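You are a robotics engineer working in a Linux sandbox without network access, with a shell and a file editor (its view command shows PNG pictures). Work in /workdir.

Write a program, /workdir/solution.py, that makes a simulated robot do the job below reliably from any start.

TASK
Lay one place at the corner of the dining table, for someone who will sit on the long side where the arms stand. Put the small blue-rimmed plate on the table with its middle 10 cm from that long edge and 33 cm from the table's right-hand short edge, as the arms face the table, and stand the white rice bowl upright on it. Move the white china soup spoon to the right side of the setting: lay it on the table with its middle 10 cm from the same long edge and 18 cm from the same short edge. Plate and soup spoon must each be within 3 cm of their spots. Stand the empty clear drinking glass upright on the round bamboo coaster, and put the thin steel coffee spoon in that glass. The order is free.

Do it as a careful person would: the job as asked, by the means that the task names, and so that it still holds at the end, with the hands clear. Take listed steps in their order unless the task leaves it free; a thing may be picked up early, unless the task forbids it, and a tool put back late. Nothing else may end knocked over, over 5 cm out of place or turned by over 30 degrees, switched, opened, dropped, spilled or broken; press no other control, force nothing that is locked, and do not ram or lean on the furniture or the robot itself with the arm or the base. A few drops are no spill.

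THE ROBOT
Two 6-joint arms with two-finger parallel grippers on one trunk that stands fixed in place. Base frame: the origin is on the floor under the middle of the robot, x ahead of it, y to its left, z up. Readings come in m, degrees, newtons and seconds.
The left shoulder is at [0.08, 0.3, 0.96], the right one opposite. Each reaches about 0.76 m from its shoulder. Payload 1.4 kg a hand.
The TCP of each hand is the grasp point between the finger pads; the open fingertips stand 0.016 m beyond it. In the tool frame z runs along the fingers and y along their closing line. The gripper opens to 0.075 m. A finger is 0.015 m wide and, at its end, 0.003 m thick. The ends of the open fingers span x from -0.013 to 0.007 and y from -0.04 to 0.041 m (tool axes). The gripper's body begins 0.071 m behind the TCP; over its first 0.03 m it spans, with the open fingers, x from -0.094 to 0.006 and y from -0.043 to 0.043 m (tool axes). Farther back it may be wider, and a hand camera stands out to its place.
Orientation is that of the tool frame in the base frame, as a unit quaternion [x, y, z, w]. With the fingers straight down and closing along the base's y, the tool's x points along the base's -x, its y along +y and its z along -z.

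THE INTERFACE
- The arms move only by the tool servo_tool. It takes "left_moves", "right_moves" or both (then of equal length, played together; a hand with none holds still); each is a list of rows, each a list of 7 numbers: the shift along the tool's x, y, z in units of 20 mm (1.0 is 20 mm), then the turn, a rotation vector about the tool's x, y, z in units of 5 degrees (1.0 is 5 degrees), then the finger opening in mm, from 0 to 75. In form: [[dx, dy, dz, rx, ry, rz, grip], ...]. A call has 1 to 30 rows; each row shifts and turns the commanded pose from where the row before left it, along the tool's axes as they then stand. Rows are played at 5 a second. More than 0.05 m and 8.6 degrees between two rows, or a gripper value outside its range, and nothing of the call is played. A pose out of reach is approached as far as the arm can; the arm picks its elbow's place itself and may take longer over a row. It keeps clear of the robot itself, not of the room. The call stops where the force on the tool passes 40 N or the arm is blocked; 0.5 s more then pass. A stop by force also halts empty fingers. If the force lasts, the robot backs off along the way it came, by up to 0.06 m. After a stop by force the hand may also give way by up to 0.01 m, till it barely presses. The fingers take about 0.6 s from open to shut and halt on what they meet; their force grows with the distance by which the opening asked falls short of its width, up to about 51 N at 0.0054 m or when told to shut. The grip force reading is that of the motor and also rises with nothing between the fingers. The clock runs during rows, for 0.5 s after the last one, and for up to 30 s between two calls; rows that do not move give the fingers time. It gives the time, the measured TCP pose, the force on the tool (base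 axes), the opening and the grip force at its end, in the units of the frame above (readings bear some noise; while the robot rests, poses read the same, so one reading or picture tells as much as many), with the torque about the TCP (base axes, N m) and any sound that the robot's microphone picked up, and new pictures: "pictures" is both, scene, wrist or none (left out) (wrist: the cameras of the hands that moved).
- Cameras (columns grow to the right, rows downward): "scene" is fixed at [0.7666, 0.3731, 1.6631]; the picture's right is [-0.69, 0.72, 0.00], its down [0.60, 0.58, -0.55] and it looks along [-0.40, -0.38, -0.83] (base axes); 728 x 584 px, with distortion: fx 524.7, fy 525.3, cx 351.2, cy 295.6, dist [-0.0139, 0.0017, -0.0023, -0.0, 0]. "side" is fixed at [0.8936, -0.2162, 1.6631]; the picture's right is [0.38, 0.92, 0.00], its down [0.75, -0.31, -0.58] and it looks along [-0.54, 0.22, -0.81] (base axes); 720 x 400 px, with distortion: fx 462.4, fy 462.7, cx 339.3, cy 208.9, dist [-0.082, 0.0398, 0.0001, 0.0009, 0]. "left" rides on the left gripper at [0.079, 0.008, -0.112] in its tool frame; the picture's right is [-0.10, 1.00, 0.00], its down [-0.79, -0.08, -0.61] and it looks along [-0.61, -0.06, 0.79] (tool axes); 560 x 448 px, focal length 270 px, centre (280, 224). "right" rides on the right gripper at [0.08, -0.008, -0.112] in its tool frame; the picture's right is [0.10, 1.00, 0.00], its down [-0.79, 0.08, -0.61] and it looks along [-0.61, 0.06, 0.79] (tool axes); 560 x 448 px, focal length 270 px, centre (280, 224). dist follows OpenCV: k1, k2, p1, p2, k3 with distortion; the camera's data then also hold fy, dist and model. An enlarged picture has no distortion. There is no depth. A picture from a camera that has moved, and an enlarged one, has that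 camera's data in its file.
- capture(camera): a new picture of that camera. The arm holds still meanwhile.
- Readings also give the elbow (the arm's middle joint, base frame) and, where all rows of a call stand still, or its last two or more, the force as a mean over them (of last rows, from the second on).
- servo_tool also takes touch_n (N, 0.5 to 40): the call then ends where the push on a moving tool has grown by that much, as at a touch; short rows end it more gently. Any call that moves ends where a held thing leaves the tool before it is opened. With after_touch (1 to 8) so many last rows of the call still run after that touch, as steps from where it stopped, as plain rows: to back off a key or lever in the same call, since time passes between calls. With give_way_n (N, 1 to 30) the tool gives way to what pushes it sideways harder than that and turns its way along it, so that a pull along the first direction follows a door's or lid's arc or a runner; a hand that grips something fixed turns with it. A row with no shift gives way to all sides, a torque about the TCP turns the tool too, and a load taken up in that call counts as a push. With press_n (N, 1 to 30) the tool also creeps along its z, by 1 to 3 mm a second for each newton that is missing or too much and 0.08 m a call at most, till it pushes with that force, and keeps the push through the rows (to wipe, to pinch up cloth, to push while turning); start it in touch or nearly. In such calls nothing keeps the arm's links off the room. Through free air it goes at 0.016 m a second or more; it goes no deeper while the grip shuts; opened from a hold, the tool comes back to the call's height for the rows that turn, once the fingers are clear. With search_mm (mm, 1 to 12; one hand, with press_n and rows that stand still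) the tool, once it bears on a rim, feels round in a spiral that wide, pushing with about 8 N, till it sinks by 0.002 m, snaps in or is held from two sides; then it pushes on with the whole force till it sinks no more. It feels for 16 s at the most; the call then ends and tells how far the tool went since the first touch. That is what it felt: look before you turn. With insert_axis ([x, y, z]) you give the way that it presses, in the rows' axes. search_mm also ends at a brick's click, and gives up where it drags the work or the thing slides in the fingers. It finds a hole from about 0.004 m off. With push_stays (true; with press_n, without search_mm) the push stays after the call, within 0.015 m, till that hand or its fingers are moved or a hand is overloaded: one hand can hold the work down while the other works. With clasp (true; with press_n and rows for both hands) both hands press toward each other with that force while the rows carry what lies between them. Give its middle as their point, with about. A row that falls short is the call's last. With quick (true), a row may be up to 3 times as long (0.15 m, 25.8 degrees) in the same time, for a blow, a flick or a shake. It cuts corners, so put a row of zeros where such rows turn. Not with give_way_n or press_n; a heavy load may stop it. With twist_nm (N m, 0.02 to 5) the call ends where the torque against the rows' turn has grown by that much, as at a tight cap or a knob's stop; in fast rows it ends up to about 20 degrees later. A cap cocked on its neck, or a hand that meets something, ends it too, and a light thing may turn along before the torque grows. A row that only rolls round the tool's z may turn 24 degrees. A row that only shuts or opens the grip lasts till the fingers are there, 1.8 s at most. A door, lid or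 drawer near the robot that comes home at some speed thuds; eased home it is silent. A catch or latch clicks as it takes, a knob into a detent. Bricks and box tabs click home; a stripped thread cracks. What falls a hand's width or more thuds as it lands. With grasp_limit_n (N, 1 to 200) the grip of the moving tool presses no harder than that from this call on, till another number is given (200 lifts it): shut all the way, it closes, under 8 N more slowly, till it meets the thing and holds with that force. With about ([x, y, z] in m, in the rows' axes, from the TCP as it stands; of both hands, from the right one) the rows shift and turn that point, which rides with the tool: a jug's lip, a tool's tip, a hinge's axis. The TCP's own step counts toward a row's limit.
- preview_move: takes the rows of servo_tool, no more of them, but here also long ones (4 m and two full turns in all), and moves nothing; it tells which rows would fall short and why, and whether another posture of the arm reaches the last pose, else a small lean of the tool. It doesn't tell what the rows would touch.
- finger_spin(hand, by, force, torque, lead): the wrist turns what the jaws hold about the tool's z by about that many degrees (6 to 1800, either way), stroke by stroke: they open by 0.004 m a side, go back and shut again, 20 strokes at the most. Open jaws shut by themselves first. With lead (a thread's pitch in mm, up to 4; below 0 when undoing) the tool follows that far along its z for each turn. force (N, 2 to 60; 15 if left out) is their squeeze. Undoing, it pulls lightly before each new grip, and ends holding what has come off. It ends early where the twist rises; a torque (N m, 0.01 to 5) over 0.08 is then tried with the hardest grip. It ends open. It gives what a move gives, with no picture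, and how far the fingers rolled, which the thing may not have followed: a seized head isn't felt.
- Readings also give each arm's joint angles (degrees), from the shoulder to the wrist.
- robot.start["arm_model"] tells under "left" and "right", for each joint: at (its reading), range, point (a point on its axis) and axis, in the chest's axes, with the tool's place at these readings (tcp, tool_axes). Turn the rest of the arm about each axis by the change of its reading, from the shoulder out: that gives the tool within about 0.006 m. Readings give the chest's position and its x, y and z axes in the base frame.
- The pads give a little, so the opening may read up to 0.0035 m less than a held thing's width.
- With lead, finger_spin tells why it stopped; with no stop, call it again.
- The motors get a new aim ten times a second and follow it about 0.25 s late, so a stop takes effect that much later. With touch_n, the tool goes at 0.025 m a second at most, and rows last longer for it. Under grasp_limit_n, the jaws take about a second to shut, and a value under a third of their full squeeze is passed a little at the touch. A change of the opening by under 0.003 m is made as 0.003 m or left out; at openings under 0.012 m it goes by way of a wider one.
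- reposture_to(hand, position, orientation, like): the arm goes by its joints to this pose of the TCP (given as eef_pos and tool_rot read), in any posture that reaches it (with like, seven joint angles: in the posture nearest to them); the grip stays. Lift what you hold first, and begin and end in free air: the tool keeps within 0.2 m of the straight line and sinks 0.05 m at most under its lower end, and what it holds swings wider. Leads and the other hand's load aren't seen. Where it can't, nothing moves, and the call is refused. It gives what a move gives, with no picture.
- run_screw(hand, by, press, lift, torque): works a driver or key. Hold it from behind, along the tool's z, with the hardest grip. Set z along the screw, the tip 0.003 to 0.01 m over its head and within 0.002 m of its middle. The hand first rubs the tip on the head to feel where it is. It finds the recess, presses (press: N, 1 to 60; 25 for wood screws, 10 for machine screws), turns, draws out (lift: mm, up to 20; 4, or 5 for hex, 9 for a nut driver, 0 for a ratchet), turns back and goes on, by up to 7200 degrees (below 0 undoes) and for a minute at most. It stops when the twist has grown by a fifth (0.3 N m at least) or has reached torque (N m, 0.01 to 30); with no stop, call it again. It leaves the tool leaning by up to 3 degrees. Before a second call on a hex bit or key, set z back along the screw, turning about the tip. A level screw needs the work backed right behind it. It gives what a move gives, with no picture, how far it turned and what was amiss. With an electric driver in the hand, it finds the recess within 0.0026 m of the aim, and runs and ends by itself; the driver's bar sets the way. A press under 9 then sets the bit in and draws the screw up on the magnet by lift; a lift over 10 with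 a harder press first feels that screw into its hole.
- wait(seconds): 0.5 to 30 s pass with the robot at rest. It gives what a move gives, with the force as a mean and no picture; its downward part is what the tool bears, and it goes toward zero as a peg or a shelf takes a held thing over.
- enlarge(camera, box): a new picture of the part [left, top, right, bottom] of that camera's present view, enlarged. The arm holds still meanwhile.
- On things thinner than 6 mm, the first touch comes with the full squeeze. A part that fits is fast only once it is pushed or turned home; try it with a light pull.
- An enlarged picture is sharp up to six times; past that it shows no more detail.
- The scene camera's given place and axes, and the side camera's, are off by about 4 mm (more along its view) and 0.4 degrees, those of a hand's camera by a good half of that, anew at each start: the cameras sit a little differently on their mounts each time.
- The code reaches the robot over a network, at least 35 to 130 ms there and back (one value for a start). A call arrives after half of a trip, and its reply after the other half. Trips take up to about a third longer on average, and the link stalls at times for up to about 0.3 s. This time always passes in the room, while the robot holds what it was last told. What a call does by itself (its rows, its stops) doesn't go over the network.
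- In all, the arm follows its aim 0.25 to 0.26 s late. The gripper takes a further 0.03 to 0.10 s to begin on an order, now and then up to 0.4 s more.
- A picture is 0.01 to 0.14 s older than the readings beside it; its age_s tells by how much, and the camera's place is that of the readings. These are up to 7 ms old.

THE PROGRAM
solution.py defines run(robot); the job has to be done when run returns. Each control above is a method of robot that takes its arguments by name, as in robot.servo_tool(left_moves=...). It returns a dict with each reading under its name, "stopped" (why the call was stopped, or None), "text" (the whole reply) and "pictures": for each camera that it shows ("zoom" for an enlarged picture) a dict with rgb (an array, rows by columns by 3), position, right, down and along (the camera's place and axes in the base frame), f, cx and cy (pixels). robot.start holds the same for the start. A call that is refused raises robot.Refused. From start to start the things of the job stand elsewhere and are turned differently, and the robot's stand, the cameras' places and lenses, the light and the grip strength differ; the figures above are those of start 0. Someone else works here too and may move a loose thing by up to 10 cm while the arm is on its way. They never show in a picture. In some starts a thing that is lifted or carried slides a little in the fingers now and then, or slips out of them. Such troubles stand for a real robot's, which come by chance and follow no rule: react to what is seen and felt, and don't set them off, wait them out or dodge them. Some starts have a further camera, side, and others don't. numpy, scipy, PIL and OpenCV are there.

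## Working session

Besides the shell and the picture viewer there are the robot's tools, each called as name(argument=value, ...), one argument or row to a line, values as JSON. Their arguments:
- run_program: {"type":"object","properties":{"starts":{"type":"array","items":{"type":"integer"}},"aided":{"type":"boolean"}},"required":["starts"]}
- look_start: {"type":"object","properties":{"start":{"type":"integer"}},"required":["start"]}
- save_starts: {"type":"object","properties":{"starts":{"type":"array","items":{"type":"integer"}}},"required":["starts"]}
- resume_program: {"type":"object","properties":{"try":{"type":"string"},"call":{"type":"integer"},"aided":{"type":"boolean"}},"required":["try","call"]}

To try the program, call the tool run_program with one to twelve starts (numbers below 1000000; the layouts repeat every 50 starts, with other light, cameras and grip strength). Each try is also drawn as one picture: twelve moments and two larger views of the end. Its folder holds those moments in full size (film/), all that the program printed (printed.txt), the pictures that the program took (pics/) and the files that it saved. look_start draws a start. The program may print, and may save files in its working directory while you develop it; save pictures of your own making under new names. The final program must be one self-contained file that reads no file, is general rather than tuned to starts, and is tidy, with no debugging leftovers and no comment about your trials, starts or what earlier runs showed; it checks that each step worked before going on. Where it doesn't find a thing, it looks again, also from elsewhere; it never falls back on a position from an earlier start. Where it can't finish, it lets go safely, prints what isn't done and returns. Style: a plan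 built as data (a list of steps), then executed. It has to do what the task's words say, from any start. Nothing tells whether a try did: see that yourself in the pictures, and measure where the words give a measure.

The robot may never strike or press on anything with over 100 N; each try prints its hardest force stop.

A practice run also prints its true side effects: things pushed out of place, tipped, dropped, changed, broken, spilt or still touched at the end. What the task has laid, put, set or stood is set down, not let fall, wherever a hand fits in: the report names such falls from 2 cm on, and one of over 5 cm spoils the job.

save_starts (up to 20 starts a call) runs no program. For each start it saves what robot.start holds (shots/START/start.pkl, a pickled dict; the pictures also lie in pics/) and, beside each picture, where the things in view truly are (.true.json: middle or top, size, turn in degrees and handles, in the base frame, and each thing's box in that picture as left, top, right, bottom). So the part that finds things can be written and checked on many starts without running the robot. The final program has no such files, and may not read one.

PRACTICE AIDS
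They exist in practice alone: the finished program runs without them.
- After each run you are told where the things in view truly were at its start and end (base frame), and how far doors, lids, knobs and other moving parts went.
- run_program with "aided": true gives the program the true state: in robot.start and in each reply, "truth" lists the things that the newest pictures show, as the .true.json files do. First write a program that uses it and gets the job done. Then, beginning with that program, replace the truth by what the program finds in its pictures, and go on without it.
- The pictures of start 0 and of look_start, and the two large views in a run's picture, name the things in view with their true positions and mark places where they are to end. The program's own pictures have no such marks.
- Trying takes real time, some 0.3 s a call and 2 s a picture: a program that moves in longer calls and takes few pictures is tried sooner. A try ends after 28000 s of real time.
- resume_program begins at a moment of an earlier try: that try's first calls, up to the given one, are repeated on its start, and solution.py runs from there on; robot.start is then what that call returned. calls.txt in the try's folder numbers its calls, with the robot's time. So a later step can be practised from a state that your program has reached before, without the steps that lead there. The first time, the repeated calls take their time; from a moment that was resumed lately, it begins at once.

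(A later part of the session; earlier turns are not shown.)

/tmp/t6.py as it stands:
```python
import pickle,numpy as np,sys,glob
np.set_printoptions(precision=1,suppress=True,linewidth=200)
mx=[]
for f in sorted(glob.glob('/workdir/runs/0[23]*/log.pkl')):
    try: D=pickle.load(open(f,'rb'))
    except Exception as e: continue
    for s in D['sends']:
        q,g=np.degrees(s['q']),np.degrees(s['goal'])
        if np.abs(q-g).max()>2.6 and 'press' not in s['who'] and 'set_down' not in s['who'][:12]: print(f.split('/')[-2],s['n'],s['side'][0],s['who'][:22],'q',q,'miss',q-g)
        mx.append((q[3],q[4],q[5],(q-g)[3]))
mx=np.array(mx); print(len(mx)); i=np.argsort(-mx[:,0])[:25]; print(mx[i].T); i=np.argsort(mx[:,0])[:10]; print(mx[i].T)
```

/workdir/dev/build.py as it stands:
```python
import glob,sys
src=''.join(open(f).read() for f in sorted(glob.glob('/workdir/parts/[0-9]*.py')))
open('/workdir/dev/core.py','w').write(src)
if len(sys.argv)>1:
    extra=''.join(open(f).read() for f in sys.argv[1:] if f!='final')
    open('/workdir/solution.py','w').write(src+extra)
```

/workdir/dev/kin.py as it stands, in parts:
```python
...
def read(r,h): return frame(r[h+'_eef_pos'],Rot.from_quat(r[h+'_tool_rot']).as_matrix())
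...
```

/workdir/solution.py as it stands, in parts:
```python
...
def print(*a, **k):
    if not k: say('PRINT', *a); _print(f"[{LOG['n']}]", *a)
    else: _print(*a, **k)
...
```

run_program(
  starts=[5001,5004,5007,5010,5013,5016,5019,5022,5025,5028,5034,5037],
  aided=true,
)

```text
start 5001: the program ran to its end; ended at 239 s after 206 calls; force stops 0; side effects: none; picture: runs/038_start5001/film.png
truly, at the start (base frame, m): small plate middle [0.566, 0.178, 0.771], turned 89.0 degrees; dining table top [0.495, 0.62, 0.76], turned 0.0 degrees; child rice bowl middle [0.582, -0.2, 0.788], turned 0.0 degrees; china spoon middle [0.433, 0.114, 0.769], turned 90.0 degrees; juice glass middle [0.585, -0.326, 0.803], turned 48.0 degrees; bamboo coaster middle [0.6, -0.02, 0.763], turned 0.0 degrees; coffee spoon middle [0.469, -0.041, 0.765], turned 136.0 degrees; mangosteen middle [0.71, -0.29, 0.782], turned 0.0 degrees; guava middle [0.71, -0.18, 0.793], turned 0.0 degrees; filled dough ball middle [0.715, 0.17, 0.78], turned 0.0 degrees; stone mortar middle [0.75, 0.33, 0.796], turned 0.0 degrees; tea cup middle [0.685, -0.04, 0.783], turned 80.0 degrees; tea cup middle [0.685, 0.03, 0.783], turned 0.0 degrees; table gas stove knob middle [0.735, 0.548, 0.808], turned to 0.0 degrees (shut 0.0, open 150.0); gas lock lever middle [0.766, 0.534, 0.853], turned to 90.0 degrees (shut 0.0, open 90.0)
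truly, at the end (base frame, m): small plate middle [0.462, -0.051, 0.771], turned 58.0 degrees; dining table top [0.495, 0.62, 0.76], turned 0.0 degrees; child rice bowl middle [0.467, -0.051, 0.796], turned -4.0 degrees; china spoon middle [0.458, -0.2, 0.769], turned 18.0 degrees; juice glass middle [0.597, -0.019, 0.809], turned 78.0 degrees; bamboo coaster middle [0.6, -0.02, 0.763], turned 0.0 degrees; coffee spoon middle [0.611, -0.008, 0.835], turned -148.0 degrees
truly, parts that move: table gas stove knob turns from 0 (shut) to 150 (open) degrees: 0 at the start, 0 to 0 on the way, 0 at the end; gas lock lever turns from 0 (shut) to 90 (open) degrees: 90 at the start, 90 to 90 on the way, 90 at the end; scale needle turns from 0 (shut) to 360 (open) degrees: 0.2 at the start, 0.2 to 0.2 on the way, 0.2 at the end; scale pan slides from -2 (shut) to 22 (open) mm: 0 at the start, 0 to 0 on the way, 0 at the end
[206] The place is laid.

start 5004: the program ran to its end; ended at 269 s after 225 calls; force stops 0; side effects: none; picture: runs/038_start5004/film.png
truly, at the start (base frame, m): small plate middle [0.57, 0.17, 0.771], turned 0.0 degrees; dining table top [0.495, 0.62, 0.76], turned 0.0 degrees; child rice bowl middle [0.582, -0.2, 0.788], turned 0.0 degrees; china spoon middle [0.501, 0.014, 0.769], turned 90.0 degrees; juice glass middle [0.586, -0.327, 0.803], turned 145.0 degrees; bamboo coaster middle [0.6, -0.02, 0.763], turned 0.0 degrees; coffee spoon middle [0.434, -0.188, 0.765], turned -94.0 degrees; mangosteen middle [0.71, -0.29, 0.782], turned 0.0 degrees; guava middle [0.71, -0.18, 0.793], turned 0.0 degrees; filled dough ball middle [0.715, 0.17, 0.78], turned 0.0 degrees; stone mortar middle [0.75, 0.33, 0.796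], turned 0.0 degrees; tea cup middle [0.685, -0.04, 0.783], turned 80.0 degrees; tea cup middle [0.685, 0.03, 0.783], turned 0.0 degrees; table gas stove knob middle [0.735, 0.548, 0.808], turned to 0.0 degrees (shut 0.0, open 150.0); gas lock lever middle [0.766, 0.534, 0.853], turned to 90.0 degrees (shut 0.0, open 90.0)
truly, at the end (base frame, m): small plate middle [0.463, -0.05, 0.771], turned -29.0 degrees; dining table top [0.495, 0.62, 0.76], turned 0.0 degrees; child rice bowl middle [0.467, -0.048, 0.796], turned 32.0 degrees; china spoon middle [0.459, -0.2, 0.769], turned 12.0 degrees; juice glass middle [0.593, -0.019, 0.809], turned 169.0 degrees; bamboo coaster middle [0.6, -0.02, 0.763], turned 0.0 degrees; coffee spoon middle [0.611, -0.015, 0.835], turned -161.0 degrees
truly, parts that move: table gas stove knob turns from 0 (shut) to 150 (open) degrees: 0 at the start, 0 to 0 on the way, 0 at the end; gas lock lever turns from 0 (shut) to 90 (open) degrees: 90 at the start, 90 to 90 on the way, 90 at the end; scale needle turns from 0 (shut) to 360 (open) degrees: 0.2 at the start, 0.2 to 0.2 on the way, 0.2 at the end; scale pan slides from -2 (shut) to 22 (open) mm: 0 at the start, 0 to 0 on the way, 0 at the end
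[171] the bowl is no longer in its place
[225] The place is laid.

start 5007: the program ran to its end; ended at 286 s after 242 calls; force stops 0; side effects: none; picture: runs/038_start5007/film.png
truly, at the start (base frame, m): small plate middle [0.552, 0.279, 0.771], turned -180.0 degrees; child rice bowl middle [0.595, -0.097, 0.788], turned 88.0 degrees; china spoon middle [0.408, 0.271, 0.769], turned 90.0 degrees; juice glass middle [0.423, -0.227, 0.803], turned -150.0 degrees; bamboo coaster middle [0.6, 0.08, 0.763], turned 0.0 degrees; coffee spoon middle [0.42, 0.001, 0.765], turned -173.0 degrees; filled dough ball middle [0.715, 0.27, 0.78], turned 0.0 degrees; mangosteen middle [0.71, -0.19, 0.782], turned 0.0 degrees; tea cup middle [0.685, 0.13, 0.783], turned 0.0 degrees; stone mortar middle [0.75, 0.43, 0.796], turned 0.0 degrees; guava middle [0.71, -0.08, 0.793], turned 0.0 degrees; tea cup middle [0.685, 0.06, 0.783], turned 80.0 degrees; tea cup middle [0.753, 0.13, 0.783], turned 40.0 degrees; tea cup middle [0.753, 0.06, 0.783], turned 120.0 degrees
truly, at the end (base frame, m): small plate middle [0.461, 0.052, 0.771], turned 146.0 degrees; child rice bowl middle [0.461, 0.054, 0.796], turned 112.0 degrees; china spoon middle [0.461, -0.101, 0.769], turned 0.0 degrees; juice glass middle [0.598, 0.079, 0.809], turned -119.0 degrees; bamboo coaster middle [0.6, 0.08, 0.763], turned 0.0 degrees; coffee spoon middle [0.612, 0.092, 0.835], turned -148.0 degrees
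truly, parts that move: scale needle turns from 0 (shut) to 360 (open) degrees: 0.2 at the start, 0.2 to 0.2 on the way, 0.2 at the end; scale pan slides from -2 (shut) to 22 (open) mm: 0 at the start, 0 to 0 on the way, 0 at the end; table gas stove knob turns from 0 (shut) to 150 (open) degrees: 0 at the start, 0 to 0 on the way, 0 at the end
[114] stopped in row 5 (left hand): the held thing left the tool; the commanded pose is now the measured one
[242] The place is laid.

start 5010: the program ran to its end; ended at 306 s after 244 calls; force stops 0; side effects: none; picture: runs/038_start5010/film.png
truly, at the start (base frame, m): small plate middle [0.648, 0.251, 0.771], turned -90.0 degrees; dining table top [0.545, 0.72, 0.76], turned 0.0 degrees; child rice bowl middle [0.632, -0.1, 0.788], turned 0.0 degrees; china spoon middle [0.456, 0.175, 0.769], turned 90.0 degrees; juice glass middle [0.51, -0.177, 0.803], turned -156.0 degrees; bamboo coaster middle [0.65, 0.08, 0.763], turned 0.0 degrees; coffee spoon middle [0.48, -0.055, 0.765], turned 2.0 degrees; filled dough ball middle [0.765, 0.27, 0.78], turned 0.0 degrees; mangosteen middle [0.76, -0.19, 0.782], turned 0.0 degrees; tea cup middle [0.735, 0.13, 0.783], turned 0.0 degrees; tea cup middle [0.735, 0.06, 0.783], turned 80.0 degrees; guava middle [0.76, -0.08, 0.793], turned 0.0 degrees; stone mortar middle [0.8, 0.43, 0.796], turned 0.0 degrees
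truly, at the end (base frame, m): small plate middle [0.51, 0.05, 0.771], turned -96.0 degrees; dining table top [0.545, 0.72, 0.76], turned 0.0 degrees; child rice bowl middle [0.512, 0.052, 0.796], turned 15.0 degrees; china spoon middle [0.511, -0.098, 0.769], turned 18.0 degrees; juice glass middle [0.646, 0.077, 0.809], turned -132.0 degrees; bamboo coaster middle [0.65, 0.08, 0.763], turned 0.0 degrees; coffee spoon middle [0.663, 0.086, 0.835], turned -150.0 degrees
truly, parts that move: scale needle turns from 0 (shut) to 360 (open) degrees: 0.2 at the start, 0.2 to 0.2 on the way, 0.2 at the end; scale pan slides from -2 (shut) to 22 (open) mm: 0 at the start, 0 to 0 on the way, 0 at the end
[244] The place is laid.

start 5013: the program ran to its end; ended at 318 s after 249 calls; force stops 0; side effects: none; picture: runs/038_start5013/film.png
truly, at the start (base frame, m): small plate middle [0.57, 0.17, 0.771], turned 0.0 degrees; child rice bowl middle [0.582, -0.287, 0.788], turned -33.0 degrees; china spoon middle [0.42, 0.156, 0.769], turned 90.0 degrees; juice glass middle [0.433, -0.3, 0.803], turned -130.0 degrees; bamboo coaster middle [0.6, -0.02, 0.763], turned 0.0 degrees; coffee spoon middle [0.503, -0.117, 0.765], turned -5.0 degrees; mangosteen middle [0.71, -0.29, 0.782], turned 0.0 degrees; guava middle [0.71, -0.18, 0.793], turned 0.0 degrees; filled dough ball middle [0.715, 0.17, 0.78], turned 0.0 degrees; stone mortar middle [0.75, 0.33, 0.796], turned 0.0 degrees; tea cup middle [0.685, -0.04, 0.783], turned 80.0 degrees; tea cup middle [0.685, 0.03, 0.783], turned 0.0 degrees; table gas stove knob middle [0.735, 0.548, 0.808], turned to 0.0 degrees (shut 0.0, open 150.0); gas lock lever middle [0.766, 0.534, 0.853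], turned to 90.0 degrees (shut 0.0, open 90.0)
truly, at the end (base frame, m): small plate middle [0.457, -0.047, 0.771], turned -25.0 degrees; child rice bowl middle [0.461, -0.05, 0.796], turned -7.0 degrees; china spoon middle [0.462, -0.199, 0.769], turned 0.0 degrees; juice glass middle [0.598, -0.022, 0.809], turned -105.0 degrees; bamboo coaster middle [0.6, -0.02, 0.763], turned 0.0 degrees; coffee spoon middle [0.616, -0.017, 0.834], turned -161.0 degrees
truly, parts that move: table gas stove knob turns from 0 (shut) to 150 (open) degrees: 0 at the start, 0 to 0 on the way, 0 at the end; gas lock lever turns from 0 (shut) to 90 (open) degrees: 90 at the start, 90 to 90 on the way, 90 at the end; scale needle turns from 0 (shut) to 360 (open) degrees: 0.2 at the start, 0.2 to 0.2 on the way, 0.2 at the end; scale pan slides from -2 (shut) to 22 (open) mm: 0 at the start, 0 to 0 on the way, 0 at the end
[22] the glass is no longer in its place
[249] The place is laid.

start 5016: the program ran to its end; ended at 238 s after 204 calls; force stops 0; side effects: none; picture: runs/038_start5016/film.png
truly, at the start (base frame, m): small plate middle [0.52, 0.206, 0.771], turned -1.0 degrees; dining table top [0.445, 0.67, 0.76], turned 0.0 degrees; child rice bowl middle [0.526, -0.2, 0.788], turned -75.0 degrees; china spoon middle [0.375, 0.101, 0.769], turned 90.0 degrees; juice glass middle [0.361, -0.254, 0.803], turned 130.0 degrees; bamboo coaster middle [0.55, 0.03, 0.763], turned 0.0 degrees; coffee spoon middle [0.398, -0.115, 0.765], turned 108.0 degrees; mangosteen middle [0.66, -0.24, 0.782], turned 0.0 degrees; filled dough ball middle [0.665, 0.22, 0.78], turned 0.0 degrees; guava middle [0.66, -0.13, 0.793], turned 0.0 degrees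; stone mortar middle [0.7, 0.38, 0.796], turned 0.0 degrees; tea cup middle [0.635, 0.08, 0.783], turned 0.0 degrees; tea cup middle [0.635, 0.01, 0.783], turned 80.0 degrees; tea cup middle [0.703, 0.08, 0.783], turned 40.0 degrees; scale needle middle [0.791, -0.15, 0.872], turned to 0.2 degrees (shut 0.0, open 360.0); table gas stove knob middle [0.685, 0.598, 0.808], turned to 0.0 degrees (shut 0.0, open 150.0)
truly, at the end (base frame, m): small plate middle [0.41, 0.002, 0.771], turned -38.0 degrees; dining table top [0.445, 0.67, 0.76], turned 0.0 degrees; child rice bowl middle [0.411, 0.002, 0.796], turned -38.0 degrees; china spoon middle [0.41, -0.149, 0.769], turned 0.0 degrees; juice glass middle [0.547, 0.034, 0.809], turned 169.0 degrees; bamboo coaster middle [0.55, 0.03, 0.763], turned 0.0 degrees; coffee spoon middle [0.565, 0.037, 0.834], turned -159.0 degrees
truly, parts that move: scale needle turns from 0 (shut) to 360 (open) degrees: 0.2 at the start, 0.2 to 0.2 on the way, 0.2 at the end; table gas stove knob turns from 0 (shut) to 150 (open) degrees: 0 at the start, 0 to 0 on the way, 0 at the end; scale pan slides from -2 (shut) to 22 (open) mm: 0 at the start, 0 to 0 on the way, 0 at the end
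[204] The place is laid.

start 5019: the program ran to its end; ended at 367 s after 291 calls; force stops 0; side effects: none; picture: runs/038_start5019/film.png
truly, at the start (base frame, m): small plate middle [0.599, 0.217, 0.771], turned -89.0 degrees; dining table top [0.495, 0.67, 0.76], turned 0.0 degrees; child rice bowl middle [0.538, -0.216, 0.788], turned 66.0 degrees; china spoon middle [0.448, 0.131, 0.769], turned 90.0 degrees; juice glass middle [0.396, -0.208, 0.803], turned -115.0 degrees; bamboo coaster middle [0.6, 0.03, 0.763], turned 0.0 degrees; coffee spoon middle [0.423, -0.088, 0.765], turned 169.0 degrees; mangosteen middle [0.71, -0.24, 0.782], turned 0.0 degrees; filled dough ball middle [0.715, 0.22, 0.78], turned 0.0 degrees; guava middle [0.71, -0.13, 0.793], turned 0.0 degrees; stone mortar middle [0.75, 0.38, 0.796], turned 0.0 degrees; tea cup middle [0.685, 0.08, 0.783], turned 0.0 degrees; tea cup middle [0.685, 0.01, 0.783], turned 80.0 degrees; tea cup middle [0.753, 0.08, 0.783], turned 40.0 degrees
truly, at the end (base frame, m): small plate middle [0.461, 0.001, 0.771], turned -134.0 degrees; dining table top [0.495, 0.67, 0.76], turned 0.0 degrees; child rice bowl middle [0.463, 0.002, 0.796], turned 87.0 degrees; china spoon middle [0.458, -0.151, 0.769], turned 6.0 degrees; juice glass middle [0.597, 0.029, 0.809], turned -100.0 degrees; bamboo coaster middle [0.6, 0.03, 0.763], turned 0.0 degrees; coffee spoon middle [0.614, 0.035, 0.835], turned -153.0 degrees
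truly, parts that move: scale needle turns from 0 (shut) to 360 (open) degrees: 0.2 at the start, 0.2 to 0.2 on the way, 0.2 at the end; scale pan slides from -2 (shut) to 22 (open) mm: 0 at the start, 0 to 0 on the way, 0 at the end
[22] the glass is no longer in its place
[85] stopped in row 8 (right hand): the held thing left the tool; the commanded pose is now the measured one
[200] stopped in row 6 (left hand): the held thing left the tool; the commanded pose is now the measured one
[291] The place is laid.

start 5022: the program ran to its end; ended at 264 s after 217 calls; force stops 0; side effects: none; picture: runs/038_start5022/film.png
truly, at the start (base frame, m): small plate middle [0.565, 0.294, 0.771], turned -90.0 degrees; dining table top [0.495, 0.72, 0.76], turned 0.0 degrees; child rice bowl middle [0.577, -0.107, 0.788], turned 11.0 degrees; china spoon middle [0.421, 0.057, 0.769], turned 90.0 degrees; juice glass middle [0.592, -0.231, 0.803], turned -19.0 degrees; bamboo coaster middle [0.6, 0.08, 0.763], turned 0.0 degrees; coffee spoon middle [0.478, -0.035, 0.765], turned -92.0 degrees; filled dough ball middle [0.715, 0.27, 0.78], turned 0.0 degrees; mangosteen middle [0.71, -0.19, 0.782], turned 0.0 degrees; tea cup middle [0.685, 0.13, 0.783], turned 0.0 degrees; stone mortar middle [0.75, 0.43, 0.796], turned 0.0 degrees; tea cup middle [0.685, 0.06, 0.783], turned 80.0 degrees; guava middle [0.71, -0.08, 0.793], turned 0.0 degrees; tea cup middle [0.753, 0.13, 0.783], turned 40.0 degrees; tea cup middle [0.753, 0.06, 0.783], turned 120.0 degrees
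truly, at the end (base frame, m): small plate middle [0.461, 0.053, 0.771], turned -84.0 degrees; dining table top [0.495, 0.72, 0.76], turned 0.0 degrees; child rice bowl middle [0.466, 0.053, 0.796], turned 26.0 degrees; china spoon middle [0.46, -0.1, 0.769], turned 24.0 degrees; juice glass middle [0.597, 0.079, 0.809], turned 5.0 degrees; bamboo coaster middle [0.6, 0.08, 0.763], turned 0.0 degrees; coffee spoon middle [0.608, 0.092, 0.835], turned -132.0 degrees
truly, parts that move: scale needle turns from 0 (shut) to 360 (open) degrees: 0.2 at the start, 0.2 to 0.2 on the way, 0.2 at the end; scale pan slides from -2 (shut) to 22 (open) mm: 0 at the start, 0 to 0 on the way, 0 at the end
[217] The place is laid.

start 5025: the program ran to its end; ended at 346 s after 264 calls; force stops 0; side effects: none; picture: runs/038_start5025/film.png
truly, at the start (base frame, m): small plate middle [0.539, 0.198, 0.771], turned -88.0 degrees; dining table top [0.495, 0.67, 0.76], turned 0.0 degrees; child rice bowl middle [0.58, -0.186, 0.788], turned 162.0 degrees; china spoon middle [0.416, 0.092, 0.769], turned 90.0 degrees; juice glass middle [0.441, -0.248, 0.803], turned -81.0 degrees; bamboo coaster middle [0.6, 0.03, 0.763], turned 0.0 degrees; coffee spoon middle [0.448, -0.011, 0.765], turned -7.0 degrees; mangosteen middle [0.71, -0.24, 0.782], turned 0.0 degrees; filled dough ball middle [0.715, 0.22, 0.78], turned 0.0 degrees; guava middle [0.71, -0.13, 0.793], turned 0.0 degrees; stone mortar middle [0.75, 0.38, 0.796], turned 0.0 degrees; tea cup middle [0.685, 0.08, 0.783], turned 0.0 degrees; tea cup middle [0.685, 0.01, 0.783], turned 80.0 degrees; tea cup middle [0.753, 0.08, 0.783], turned 40.0 degrees
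truly, at the end (base frame, m): small plate middle [0.458, 0.002, 0.771], turned -111.0 degrees; dining table top [0.495, 0.67, 0.76], turned 0.0 degrees; child rice bowl middle [0.456, 0.004, 0.796], turned -169.0 degrees; china spoon middle [0.461, -0.15, 0.769], turned 0.0 degrees; juice glass middle [0.598, 0.028, 0.809], turned -59.0 degrees; bamboo coaster middle [0.6, 0.03, 0.763], turned 0.0 degrees; coffee spoon middle [0.614, 0.024, 0.834], turned 158.0 degrees
truly, parts that move: scale needle turns from 0 (shut) to 360 (open) degrees: 0.2 at the start, 0.2 to 0.2 on the way, 0.2 at the end; scale pan slides from -2 (shut) to 22 (open) mm: 0 at the start, 0 to 0 on the way, 0 at the end
[22] the glass is no longer in its place
[264] The place is laid.

start 5028: the program ran to its end; ended at 254 s after 206 calls; force stops 0; side effects: none; picture: runs/038_start5028/film.png
truly, at the start (base frame, m): small plate middle [0.57, 0.27, 0.771], turned 0.0 degrees; dining table top [0.495, 0.72, 0.76], turned 0.0 degrees; child rice bowl middle [0.59, -0.15, 0.788], turned -75.0 degrees; china spoon middle [0.485, 0.082, 0.769], turned 90.0 degrees; juice glass middle [0.399, -0.197, 0.803], turned -57.0 degrees; bamboo coaster middle [0.6, 0.08, 0.763], turned 0.0 degrees; coffee spoon middle [0.412, 0.035, 0.765], turned 88.0 degrees; filled dough ball middle [0.715, 0.27, 0.78], turned 0.0 degrees; mangosteen middle [0.71, -0.19, 0.782], turned 0.0 degrees; tea cup middle [0.685, 0.13, 0.783], turned 0.0 degrees; stone mortar middle [0.75, 0.43, 0.796], turned 0.0 degrees; tea cup middle [0.685, 0.06, 0.783], turned 80.0 degrees; guava middle [0.71, -0.08, 0.793], turned 0.0 degrees; tea cup middle [0.753, 0.13, 0.783], turned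 40.0 degrees; tea cup middle [0.753, 0.06, 0.783], turned 120.0 degrees
truly, at the end (base frame, m): small plate middle [0.459, 0.052, 0.771], turned -35.0 degrees; dining table top [0.495, 0.72, 0.76], turned 0.0 degrees; child rice bowl middle [0.463, 0.05, 0.796], turned -54.0 degrees; china spoon middle [0.461, -0.1, 0.769], turned 0.0 degrees; juice glass middle [0.599, 0.079, 0.809], turned -21.0 degrees; bamboo coaster middle [0.6, 0.08, 0.763], turned 0.0 degrees; coffee spoon middle [0.615, 0.073, 0.835], turned 161.0 degrees
truly, parts that move: scale needle turns from 0 (shut) to 360 (open) degrees: 0.2 at the start, 0.2 to 0.2 on the way, 0.2 at the end; scale pan slides from -2 (shut) to 22 (open) mm: 0 at the start, 0 to 0 on the way, 0 at the end
[206] The place is laid.

start 5034: the program ran to its end; ended at 260 s after 209 calls; force stops 0; side effects: none; picture: runs/038_start5034/film.png
truly, at the start (base frame, m): small plate middle [0.52, 0.17, 0.771], turned 0.0 degrees; dining table top [0.445, 0.62, 0.76], turned 0.0 degrees; child rice bowl middle [0.532, -0.2, 0.788], turned 0.0 degrees; china spoon middle [0.365, 0.118, 0.769], turned 90.0 degrees; juice glass middle [0.39, -0.279, 0.803], turned -178.0 degrees; bamboo coaster middle [0.55, -0.02, 0.763], turned 0.0 degrees; coffee spoon middle [0.391, -0.01, 0.765], turned 4.0 degrees; mangosteen middle [0.66, -0.29, 0.782], turned 0.0 degrees; guava middle [0.66, -0.18, 0.793], turned 0.0 degrees; filled dough ball middle [0.665, 0.17, 0.78], turned 0.0 degrees; stone mortar middle [0.7, 0.33, 0.796], turned 0.0 degrees; tea cup middle [0.635, -0.04, 0.783], turned 80.0 degrees; tea cup middle [0.635, 0.03, 0.783], turned 0.0 degrees; table gas stove knob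 middle [0.685, 0.548, 0.808], turned to 0.0 degrees (shut 0.0, open 150.0); gas lock lever middle [0.716, 0.534, 0.853], turned to 90.0 degrees (shut 0.0, open 90.0); scale needle middle [0.791, -0.2, 0.872], turned to 0.2 degrees (shut 0.0, open 360.0)
truly, at the end (base frame, m): small plate middle [0.41, -0.049, 0.771], turned -42.0 degrees; dining table top [0.445, 0.62, 0.76], turned 0.0 degrees; child rice bowl middle [0.414, -0.05, 0.796], turned -28.0 degrees; china spoon middle [0.413, -0.2, 0.769], turned -12.0 degrees; juice glass middle [0.55, -0.023, 0.809], turned -150.0 degrees; bamboo coaster middle [0.55, -0.02, 0.763], turned 0.0 degrees; coffee spoon middle [0.565, -0.031, 0.834], turned 142.0 degrees; mangosteen middle [0.66, -0.29, 0.782], turned 0.0 degrees
truly, parts that move: table gas stove knob turns from 0 (shut) to 150 (open) degrees: 0 at the start, 0 to 0 on the way, 0 at the end; gas lock lever turns from 0 (shut) to 90 (open) degrees: 90 at the start, 90 to 90 on the way, 90 at the end; scale needle turns from 0 (shut) to 360 (open) degrees: 0.2 at the start, 0.2 to 0.2 on the way, 0.2 at the end; scale pan slides from -2 (shut) to 22 (open) mm: 0 at the start, 0 to 0 on the way, 0 at the end
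[209] The place is laid.

start 5037: the program ran to its end; ended at 273 s after 230 calls; force stops 0; side effects: none; picture: runs/038_start5037/film.png
truly, at the start (base frame, m): small plate middle [0.604, 0.278, 0.771], turned 89.0 degrees; dining table top [0.545, 0.72, 0.76], turned 0.0 degrees; child rice bowl middle [0.606, -0.117, 0.788], turned 88.0 degrees; china spoon middle [0.473, 0.138, 0.769], turned 90.0 degrees; juice glass middle [0.599, -0.245, 0.803], turned 8.0 degrees; bamboo coaster middle [0.65, 0.08, 0.763], turned 0.0 degrees; coffee spoon middle [0.428, -0.086, 0.765], turned 82.0 degrees; filled dough ball middle [0.765, 0.27, 0.78], turned 0.0 degrees; mangosteen middle [0.76, -0.19, 0.782], turned 0.0 degrees; tea cup middle [0.735, 0.13, 0.783], turned 0.0 degrees; tea cup middle [0.735, 0.06, 0.783], turned 80.0 degrees; stone mortar middle [0.8, 0.43, 0.796], turned 0.0 degrees; guava middle [0.76, -0.08, 0.793], turned 0.0 degrees
truly, at the end (base frame, m): small plate middle [0.509, 0.052, 0.771], turned 76.0 degrees; dining table top [0.545, 0.72, 0.76], turned 0.0 degrees; child rice bowl middle [0.51, 0.049, 0.796], turned 102.0 degrees; china spoon middle [0.51, -0.1, 0.769], turned 43.0 degrees; juice glass middle [0.645, 0.08, 0.809], turned 38.0 degrees; bamboo coaster middle [0.65, 0.08, 0.763], turned 0.0 degrees; coffee spoon middle [0.659, 0.09, 0.835], turned -143.0 degrees
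truly, parts that move: scale needle turns from 0 (shut) to 360 (open) degrees: 0.2 at the start, 0.2 to 0.2 on the way, 0.2 at the end; scale pan slides from -2 (shut) to 22 (open) mm: 0 at the start, 0 to 0 on the way, 0 at the end
[230] The place is laid.
```

```bash
cd /workdir; python dev/rep.py 038 | sed 's/ n[0-9]//g; s/   */ /g' | cut -c1-260; sed -i 's#0\[23\]\*#038*#' /tmp/t6.py; python /tmp/t6.py | grep start | cut -c1-160
```

```text
038_start5001 gl r w68 in(0 0 1) t1 end(-0 2) | co r w6 in(-0 0 -1) t77 end(16 4) | so r w11 in(1 1 2) t0 end(-1 1) | pl l w3 in(-1 2 1) t4 end(0 1) | bo r w4 in(1 -5 -1) t3 end(2 -1) lean 0.38
038_start5004 gl r w68 in(-5 2 -3) t1 end(-6 2) | co r w6 in(-2 -0 -2) t77 end(11 -3) | so r w11 in(1 1 3) t0 end(-0 -1) | pl l w2 in(-1 3 0) t3 end(1 2) | bo r w6 in(1 2 4) t5 end(3 -0) lean 0.35
 [ 43 50.7] find soup spoon None true@43 [141. 394. 9.] yaw 90.0 tilt 0 foot 0
 [168 207.3] MOVED child rice bowl since 167 [ -3. -61. 0.] yaw 0.0 0.0 tilt 0
 [169 207.3] MOVED child rice bowl since 168 [-1. -8. 0.] yaw 0.0 0.0 tilt 0
 [170 207.3] MOVED child rice bowl since 169 [ 0. -5. 0.] yaw 0.0 0.0 tilt 0
 [171 207.3] PRINT the bowl is no longer in its place
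038_start5007 gl l w68 in(1 0 -1) t0 end(1 0) | co r w6 in(-2 2 -2) t77 end(14 1) | so l w11 in(1 -1 3) t0 end(-21 -4) | so l w11 in(0 2 2) t1 end(4 -1) | pl l w4 in(-2 3 2) t3 end(-1 5) | bo r w7 in(-1 4 2) t4 end(-0 2) lean 0.40
 [114 141.1] PRINT stopped in row 5 (left hand): the held thing left the tool; the commanded pose is now the measured one
038_start5010 gl l w68 in(-3 -1 -3) t0 end(-4 -1) | co r w6 in(0 0 0) t1 end(-3 1) | co r w6 in(-1 2 -0) t78 end(12 -4) | so r w11 in(0 1 -0) t0 end(1 -0) | pl r w3 in(-0 -0 2) t2 end(-2 -1) | bo r w7 in(1 1 0) t4 end(3 1) lean 0.29
038_start5013 gl l w68 in(-1 -3 -5) t1 end(-2 -4) | co r w6 in(-1 0 0) t0 end(-2 1) | co r w6 in(-1 0 -0) t77 end(12 -4) | so r w11 in(2 1 0) t1 end(5 3) | pl l w3 in(-4 -1 8) t6 end(-9 -0) | bo r w6 in(-0 -4 0) t2 end(2 -2) lean 0.56
 [ 19 31.5] MOVED juice glass since 18 [53. 83. 0.] yaw -130.0 -129.0 tilt 0
 [ 22 31.5] PRINT the glass is no longer in its place
 [ 48 69.8] TRUESLIDE glass go<take<take [ 5.2 -4.4 2.2] w 68.2 true@48 [125. 163. 60.] yaw -128.0 tilt 0 foot 17
 [232 297.8] find soup spoon None true@232 [102. 181. 9.] yaw 0.0 tilt 0 foot 0
038_start5016 gl l w69 in(-2 1 0) t3 end(-2 3) | co r w6 in(1 -1 -2) t78 end(11 -2) | so r w11 in(-1 2 -0) t0 end(-0 1) | pl l w3 in(-2 1 3) t3 end(-4 1) | bo r w5 in(-1 3 -1) t3 end(-0 0) lean 0.37
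 [ 27 41.1] TRUESLIDE glass go<take<take [15.6 -1.4 10. ] w 69.2 true@27 [50. 77. 47.] yaw 134.0 tilt 3 foot 2
 [ 31 43.1] TRUESLIDE glass go<follow_slide<follow_slide [ 0.9 -1.2 -1.9] w 69.2 true@31 [50. 77. 61.] yaw 133.0 tilt 3 foot 16
 [ 31 43.1] SLIDE glass [15.6 -1.4 10. ] -> [ 0.9 -1.2 -1.9] best 0.97
038_start5019 gl r w68 in(-4 1 -1) t1 end(-2 1) | co r w6 in(-0 -0 0) t78 end(12 -2) | so r w11 in(-1 2 1) t0 end(-1 -1) | pl l w2 in(3 -2 -1) t3 end(-33 -2) | pl l w2 in(-1 2 1) t3 end(-4 1) | bo r w7 in(0 -2 -0) t2 end(3 -1) lean 0.33
 [ 19 34.0] MOVED juice glass since 18 [ 45. -30. 0.] yaw -115.0 -115.0 tilt 0
 [ 22 34.0] PRINT the glass is no longer in its place
 [ 85 116.1] PRINT stopped in row 8 (right hand): the held thing left the tool; the commanded pose is now the measured one
 [200 261.1] PRINT stopped in row 6 (left hand): the held thing left the tool; the commanded pose is now the measured one
 [237 307.7] SLIDE plate [ 2.8 -0.5 6.9] -> [-1.3 -1.5 -1.8] best 1.07
038_start5022 gl r w68 in(-2 1 -1) t1 end(-4 0) | co r w6 in(0 -0 0) t78 end(15 2) | so r w11 in(-0 1 0) t1 end(2 1) | pl r w5 in(3 2 2) t2 end(1 2) | bo r w7 in(2 -2 0) t4 end(3 -2) lean 0.52
038_start5025 gl r w68 in(-2 1 0) t1 end(-5 2) | co l w6 in(0 0 -0) t1 end(-1 -2) | co l w6 in(-0 -0 -0) t78 end(14 3) | so r w11 in(3 1 3) t0 end(1 1) | pl l w4 in(-4 2 4) t3 end(-8 0) | bo r w6 in(-2 6 1) t3 end(-1 3) lean 0.39
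 [ 19 34.5] MOVED juice glass since 18 [ 65. -15. 0.] yaw -81.0 -83.0 tilt 0
 [ 22 34.5] PRINT the glass is no longer in its place
 [131 177.6] find soup spoon None true@131 [ 56. 422. 9.] yaw 90.0 tilt 0 foot 0
038_start5028 gl l w67 in(1 -1 2) t1 end(-1 -1) | co l w6 in(-2 1 3) t77 end(13 -1) | so r w11 in(-0 1 -0) t0 end(2 0) | pl l w3 in(-3 0 3) t4 end(-4 -1) | bo r w7 in(-1 -4 2) t3 end(-1 -3) lean 0.27
 [188 232.5] find soup spoon None true@188 [101. 180. 9.] yaw 0.0 tilt 0 foot 0
038_start5034 gl l w66 in(2 -2 -1) t1 end(3 -1) | co r w6 in(1 1 -1) t77 end(12 -1) | so r w11 in(2 2 1) t0 end(5 0) | pl l w4 in(-2 -0 4) t3 end(-2 -1) | bo r w8 in(1 -4 1) t4 end(4 -3) lean 0.47
 [192 239.5] find soup spoon None true@192 [103. 180. 9.] yaw -12.0 tilt 0 foot 0
038_start5037 gl r w67 in(0 1 -2) t1 end(-2 1) | co r w6 in(-1 0 1) t90 end(19 1) | so r w10 in(0 -0 -4) t0 end(1 0) | pl r w4 in(0 3 2) t2 end(3 3) | bo r w7 in(-0 -2 1) t3 end(-2 -1) lean 0.44
038_start5037 120 r travel<take<take q [ 42.2  66.5  38.3  47.7  65.6 -41.6] miss [-0.3  1.3 -3.3  2.  -0.3 -0.1]
```

```bash
cd /workdir && grep -v -E "confirm|look" runs/038_start5019/log.txt | awk -F'[][]' '{split($2,a," "); if (a[1]>=186 && a[1]<=206) print}' | sed 's/   */ /g' | cut -c1-190; grep -v -E "confirm|look" runs/038_start5019/log.txt | awk -F'[][]' '{split($2,a," "); if (a[1]>=228 && a[1]<=252) print}' | sed 's/   */ /g' | cut -c1-190
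```

```text
[186 244.8] PLAN plate left cost 0.9 direct q [ 6. 48.2 133.4 -61.2 93.4 87.7] -> [ 23.2 46.4 138.3 -62.3 71.5 75.6]
[187 246.6] l grip 0.015 w 15.4 N 0.1 at [-52.8 731.4 256.7]
[188 250.4] l travel<take<take at [121.9 555. 40.5] miss [ 0.5 0.7 -1.5] [-0.3 -0.2 0.1] w 15.4 F [-1.0, 0.6, 4.7]
[192 252.7] l go<take<take at [141.1 551.4 33.3] miss [ 1.6 -0.5 0.8] [-0. -0.5 0.2] w 15.4 F [-1.5, 1.9, 1.9]
[194 254.7] l go<take<take at [166. 549.3 19.1] miss [0.2 0.1 0.6] [ 0.2 -0.4 -0.2] w 15.4 F [-1.7, -0.2, -0.4]
[195 255.9] l grip 0 w 2.6 N 59.0 at [166.4 548.3 19.6]
[196 258.6] l go<take<take at [167.1 549.7 45.2] miss [1.3 0.5 1.7] [-0.1 -1.1 0.2] w 2.4 F [1.1, 0.2, -6.2]
[199 258.6] firm plate [ 1.9 -0.4 3.7] -> [ 1.7 -0.4 4. ] best 1.31
[200 261.1] STOPPED stopped in row 6 (left hand): the held thing left the tool; the commanded pose is now the measured one
[200 261.1] PRINT stopped in row 6 (left hand): the held thing left the tool; the commanded pose is now the measured one
[202 263.5] l grip 0.015 w 15.0 N 0.0 at [106. 536. 65.6]
[203 265.9] l go<let_go<free_hand at [ 59.4 548.6 84. ] miss [-2.2 -0.2 -0.8] [0. 0.1 0.2] w 15.0 F [1.0, -2.2, -6.2]
[204 267.8] l go<park<free_hand at [ 59.4 547.4 132.7] miss [-0. -1.1 2.7] [ 0.2 -0.2 -0.2] w 15.0 F [0.6, 0.2, -5.9]
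[205 271.4] l travel<park<free_hand at [-51.2 729.7 257.5] miss [-0.5 -2.5 -1.6] [-0.1 0.1 -0.1] w 75.0 F [-3.1, -1.9, -2.3]
[228 299.7] l grip 0 w 4.0 N 59.2 at [136.8 555.3 18.3]
[229 302.1] l go<take<take at [136.1 554.9 44.7] miss [ 0.3 -1. 1.2] [-0.3 -0.6 -0.2] w 3.5 F [2.8, -1.0, -6.0]
[232 302.1] firm plate [ 2.2 -0. 0.7] -> [1. 0. 0.5] best 1.25
[233 305.4] l put<run<run at [ 63.4 481.1 43.6] miss [-1.9 -0.9 -0.5] [ 0. -0. -0.] w 2.4 F [1.2, 1.2, -3.3]
[237 307.7] l go<follow_slide<follow_slide at [ 64.8 490.7 49.7] miss [ 2.7 -1. 3. ] [-0.1 -1.1 -0.2] w 2.4 F [-2.0, -1.5, -4.4]
[237 307.7] SLIDE plate [ 2.8 -0.5 6.9] -> [-1.3 -1.5 -1.8] best 1.07
[238 310.4] l put<run<run at [ 52.3 390.6 49.2] miss [ 2.7 -1.9 2.1] [-0.5 -1. -0.1] w 2.4 F [-2.6, 0.5, 1.2]
[241 310.4] firm plate [-1.5 -0.4 -1.9] -> [-1.6 -0.3 -1.8] best 1.19
[242 312.6] l go<settle<put at [ 48.8 393.1 46.1] miss [-0.8 0.6 -1. ] [0.2 0.2 0. ] w 2.4 F [1.5, -0.4, -5.2]
[243 314.6] l go<set_down<put at [ 49.3 392.2 22.4] miss [-0.3 -0.4 2.3] [-0.2 0.1 0.1] w 2.4 F [-0.5, 2.2, 0.6]
[244 316.2] l press<set_down<put at [ 49.2 391.7 22.3] miss [ 3.7 -2.9 7.3] [-1.1 -1.7 -0.5] w 2.4 F [1.7, 1.1, -0.2]
[244 316.2] sank -0.3
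[246 318.6] l grip 0.015 w 15.4 N 0.1 at [ 48.7 391.6 21.5]
[247 321.0] l go<let_go<set_down at [ 16.8 424.6 43.1] miss [-2.3 0.1 -1.7] [0.2 0.4 0. ] w 15.4 F [0.3, -2.1, -4.6]
[248 323.2] l go<park<free_hand at [ 16.4 425.5 131.4] miss [-0.4 0.8 1.4] [ 0. -0.4 -0.2] w 15.4 F [-0.4, -0.6, -4.1]
[249 326.9] l travel<park<free_hand at [-52.3 732.8 257. ] miss [-1.7 0.7 -2.1] [-0.2 0.4 -0.1] w 74.6 F [-2.5, -2.7, -3.8]
[251 326.9] PLAN bowl right cost 1.5 direct q [ 4.6 31.6 110.5 18.4 89.3 91.1] -> [ 32.7 32.5 106.1 21.6 90.2 95.2]
[252 328.7] r grip 0.024 w 24.4 N 0.1 at [-50.2 -73.4 256.9]
```

```bash
cd /workdir && python dev/build.py final && wc -l solution.py && python -m py_compile solution.py && echo compiled; grep -n -i -E "truth|pickle|open\(|imwrite|debug|trial|todo|LOG|aided|start [0-9]|earlier" solution.py; awk 'length>120' solution.py | wc -l; grep -n "print(" solution.py; python - <<'E'
import ast,re
src=open('/workdir/solution.py').read(); t=ast.parse(src)
names=set()
for n in ast.walk(t):
    if isinstance(n,(ast.FunctionDef,ast.ClassDef)): names.add(n.name)
for n in t.body:
    if isinstance(n,ast.Assign):
        for x in ast.walk(n.targets[0]):
            if isinstance(x,ast.Name): names.add(x.id)
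    if isinstance(n,(ast.Import,ast.ImportFrom)): names|={a.asname or a.name for a in n.names}
print('unused:',[n for n in names if len(re.findall(r'\b'+n+r'\b',src))<2])
E
sed -n '/^def slid_grip/,/^def leaning/p' solution.py; tail -5 solution.py; cp solution.py /tmp/solution_final.py
```

```text
1480 solution.py
compiled
206:        return cv2.morphologyEx(orange, cv2.MORPH_TOPHAT, disc) * self.clear
272:        return np.r_[np.sign(error) * scale * np.sqrt(np.log1p((error / scale) ** 2)), np.linalg.solve(root, change)]
729:        trials = self.errors + 1e-5 * np.eye(len(self.errors))
730:        return difference(pose_at(self.angles, self.errors), pose_at(self.angles, trials)).T / 1e-5
0
1479:            print(trouble)
1480:    print("\n".join(f"Not done: {step}" for step in open_steps(scene)) or "The place is laid.")
unused: ['run']
def slid_grip(name, views, hand, grip):
    """The hand's pose on the thing if the views (from the hand, fixed) clearly show a change, else None.

    A thing slides across the fingers and out of them (mm); a spoon that hangs from them swings (degrees),
    and hardly upward.
    """
    before = hand @ inverse(grip)
    if on_end(before):
        slides = lattice([-3, 0, 3], [-2, 0, 2], [-2, 0, 2, 4], [0], np.arange(-24, 25, 1.5), [0])
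    else:
        depths = np.arange(-2, 31 if SHAPES[name].round else 7, 2)
        slides = lattice(np.arange(-44, 45, 2), [-2, 0, 2], depths, [0], [-3, 0, 3], [0])
    grips = grip @ inverse(nudged(pose(), np.c_[slides[:, :3] / 1000, np.radians(slides[:, 3:])]))
    poses = hand @ inverse(grips)
    scores = sum(agreement(shape, seen, poses, 0.0015) for shape, seen in zip(HELD[name], views))
    if on_end(before):
        scores -= np.maximum((poses - before)[:, 2, 0], 0)
    slight = (length(slides[:, :3]) <= 8) & (length(slides[:, 3:]) <= 5)
    return grips[scores.argmax()] if scores.max() > scores[slight].max() + 0.15 else None


def leaning_match(views, glass):
            take(scene, move)
            put(scene, move.arm, move.target, move.places)
        except (Trouble, robot.Refused) as trouble:
            print(trouble)
    print("\n".join(f"Not done: {step}" for step in open_steps(scene)) or "The place is laid.")
```

```bash
cd /workdir && sed -i 's/\btrials\b/varied/g' parts/6_arm.py && python dev/build.py final && diff solution.py /tmp/solution_final.py; cp solution.py /tmp/solution_final.py; md5sum solution.py
```

```text
729,730c729,730
<         varied = self.errors + 1e-5 * np.eye(len(self.errors))
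<         return difference(pose_at(self.angles, self.errors), pose_at(self.angles, varied)).T / 1e-5
---
>         trials = self.errors + 1e-5 * np.eye(len(self.errors))
>         return difference(pose_at(self.angles, self.errors), pose_at(self.angles, trials)).T / 1e-5
2ef3c91f83c834574e252d3b02d571aa  solution.py
```

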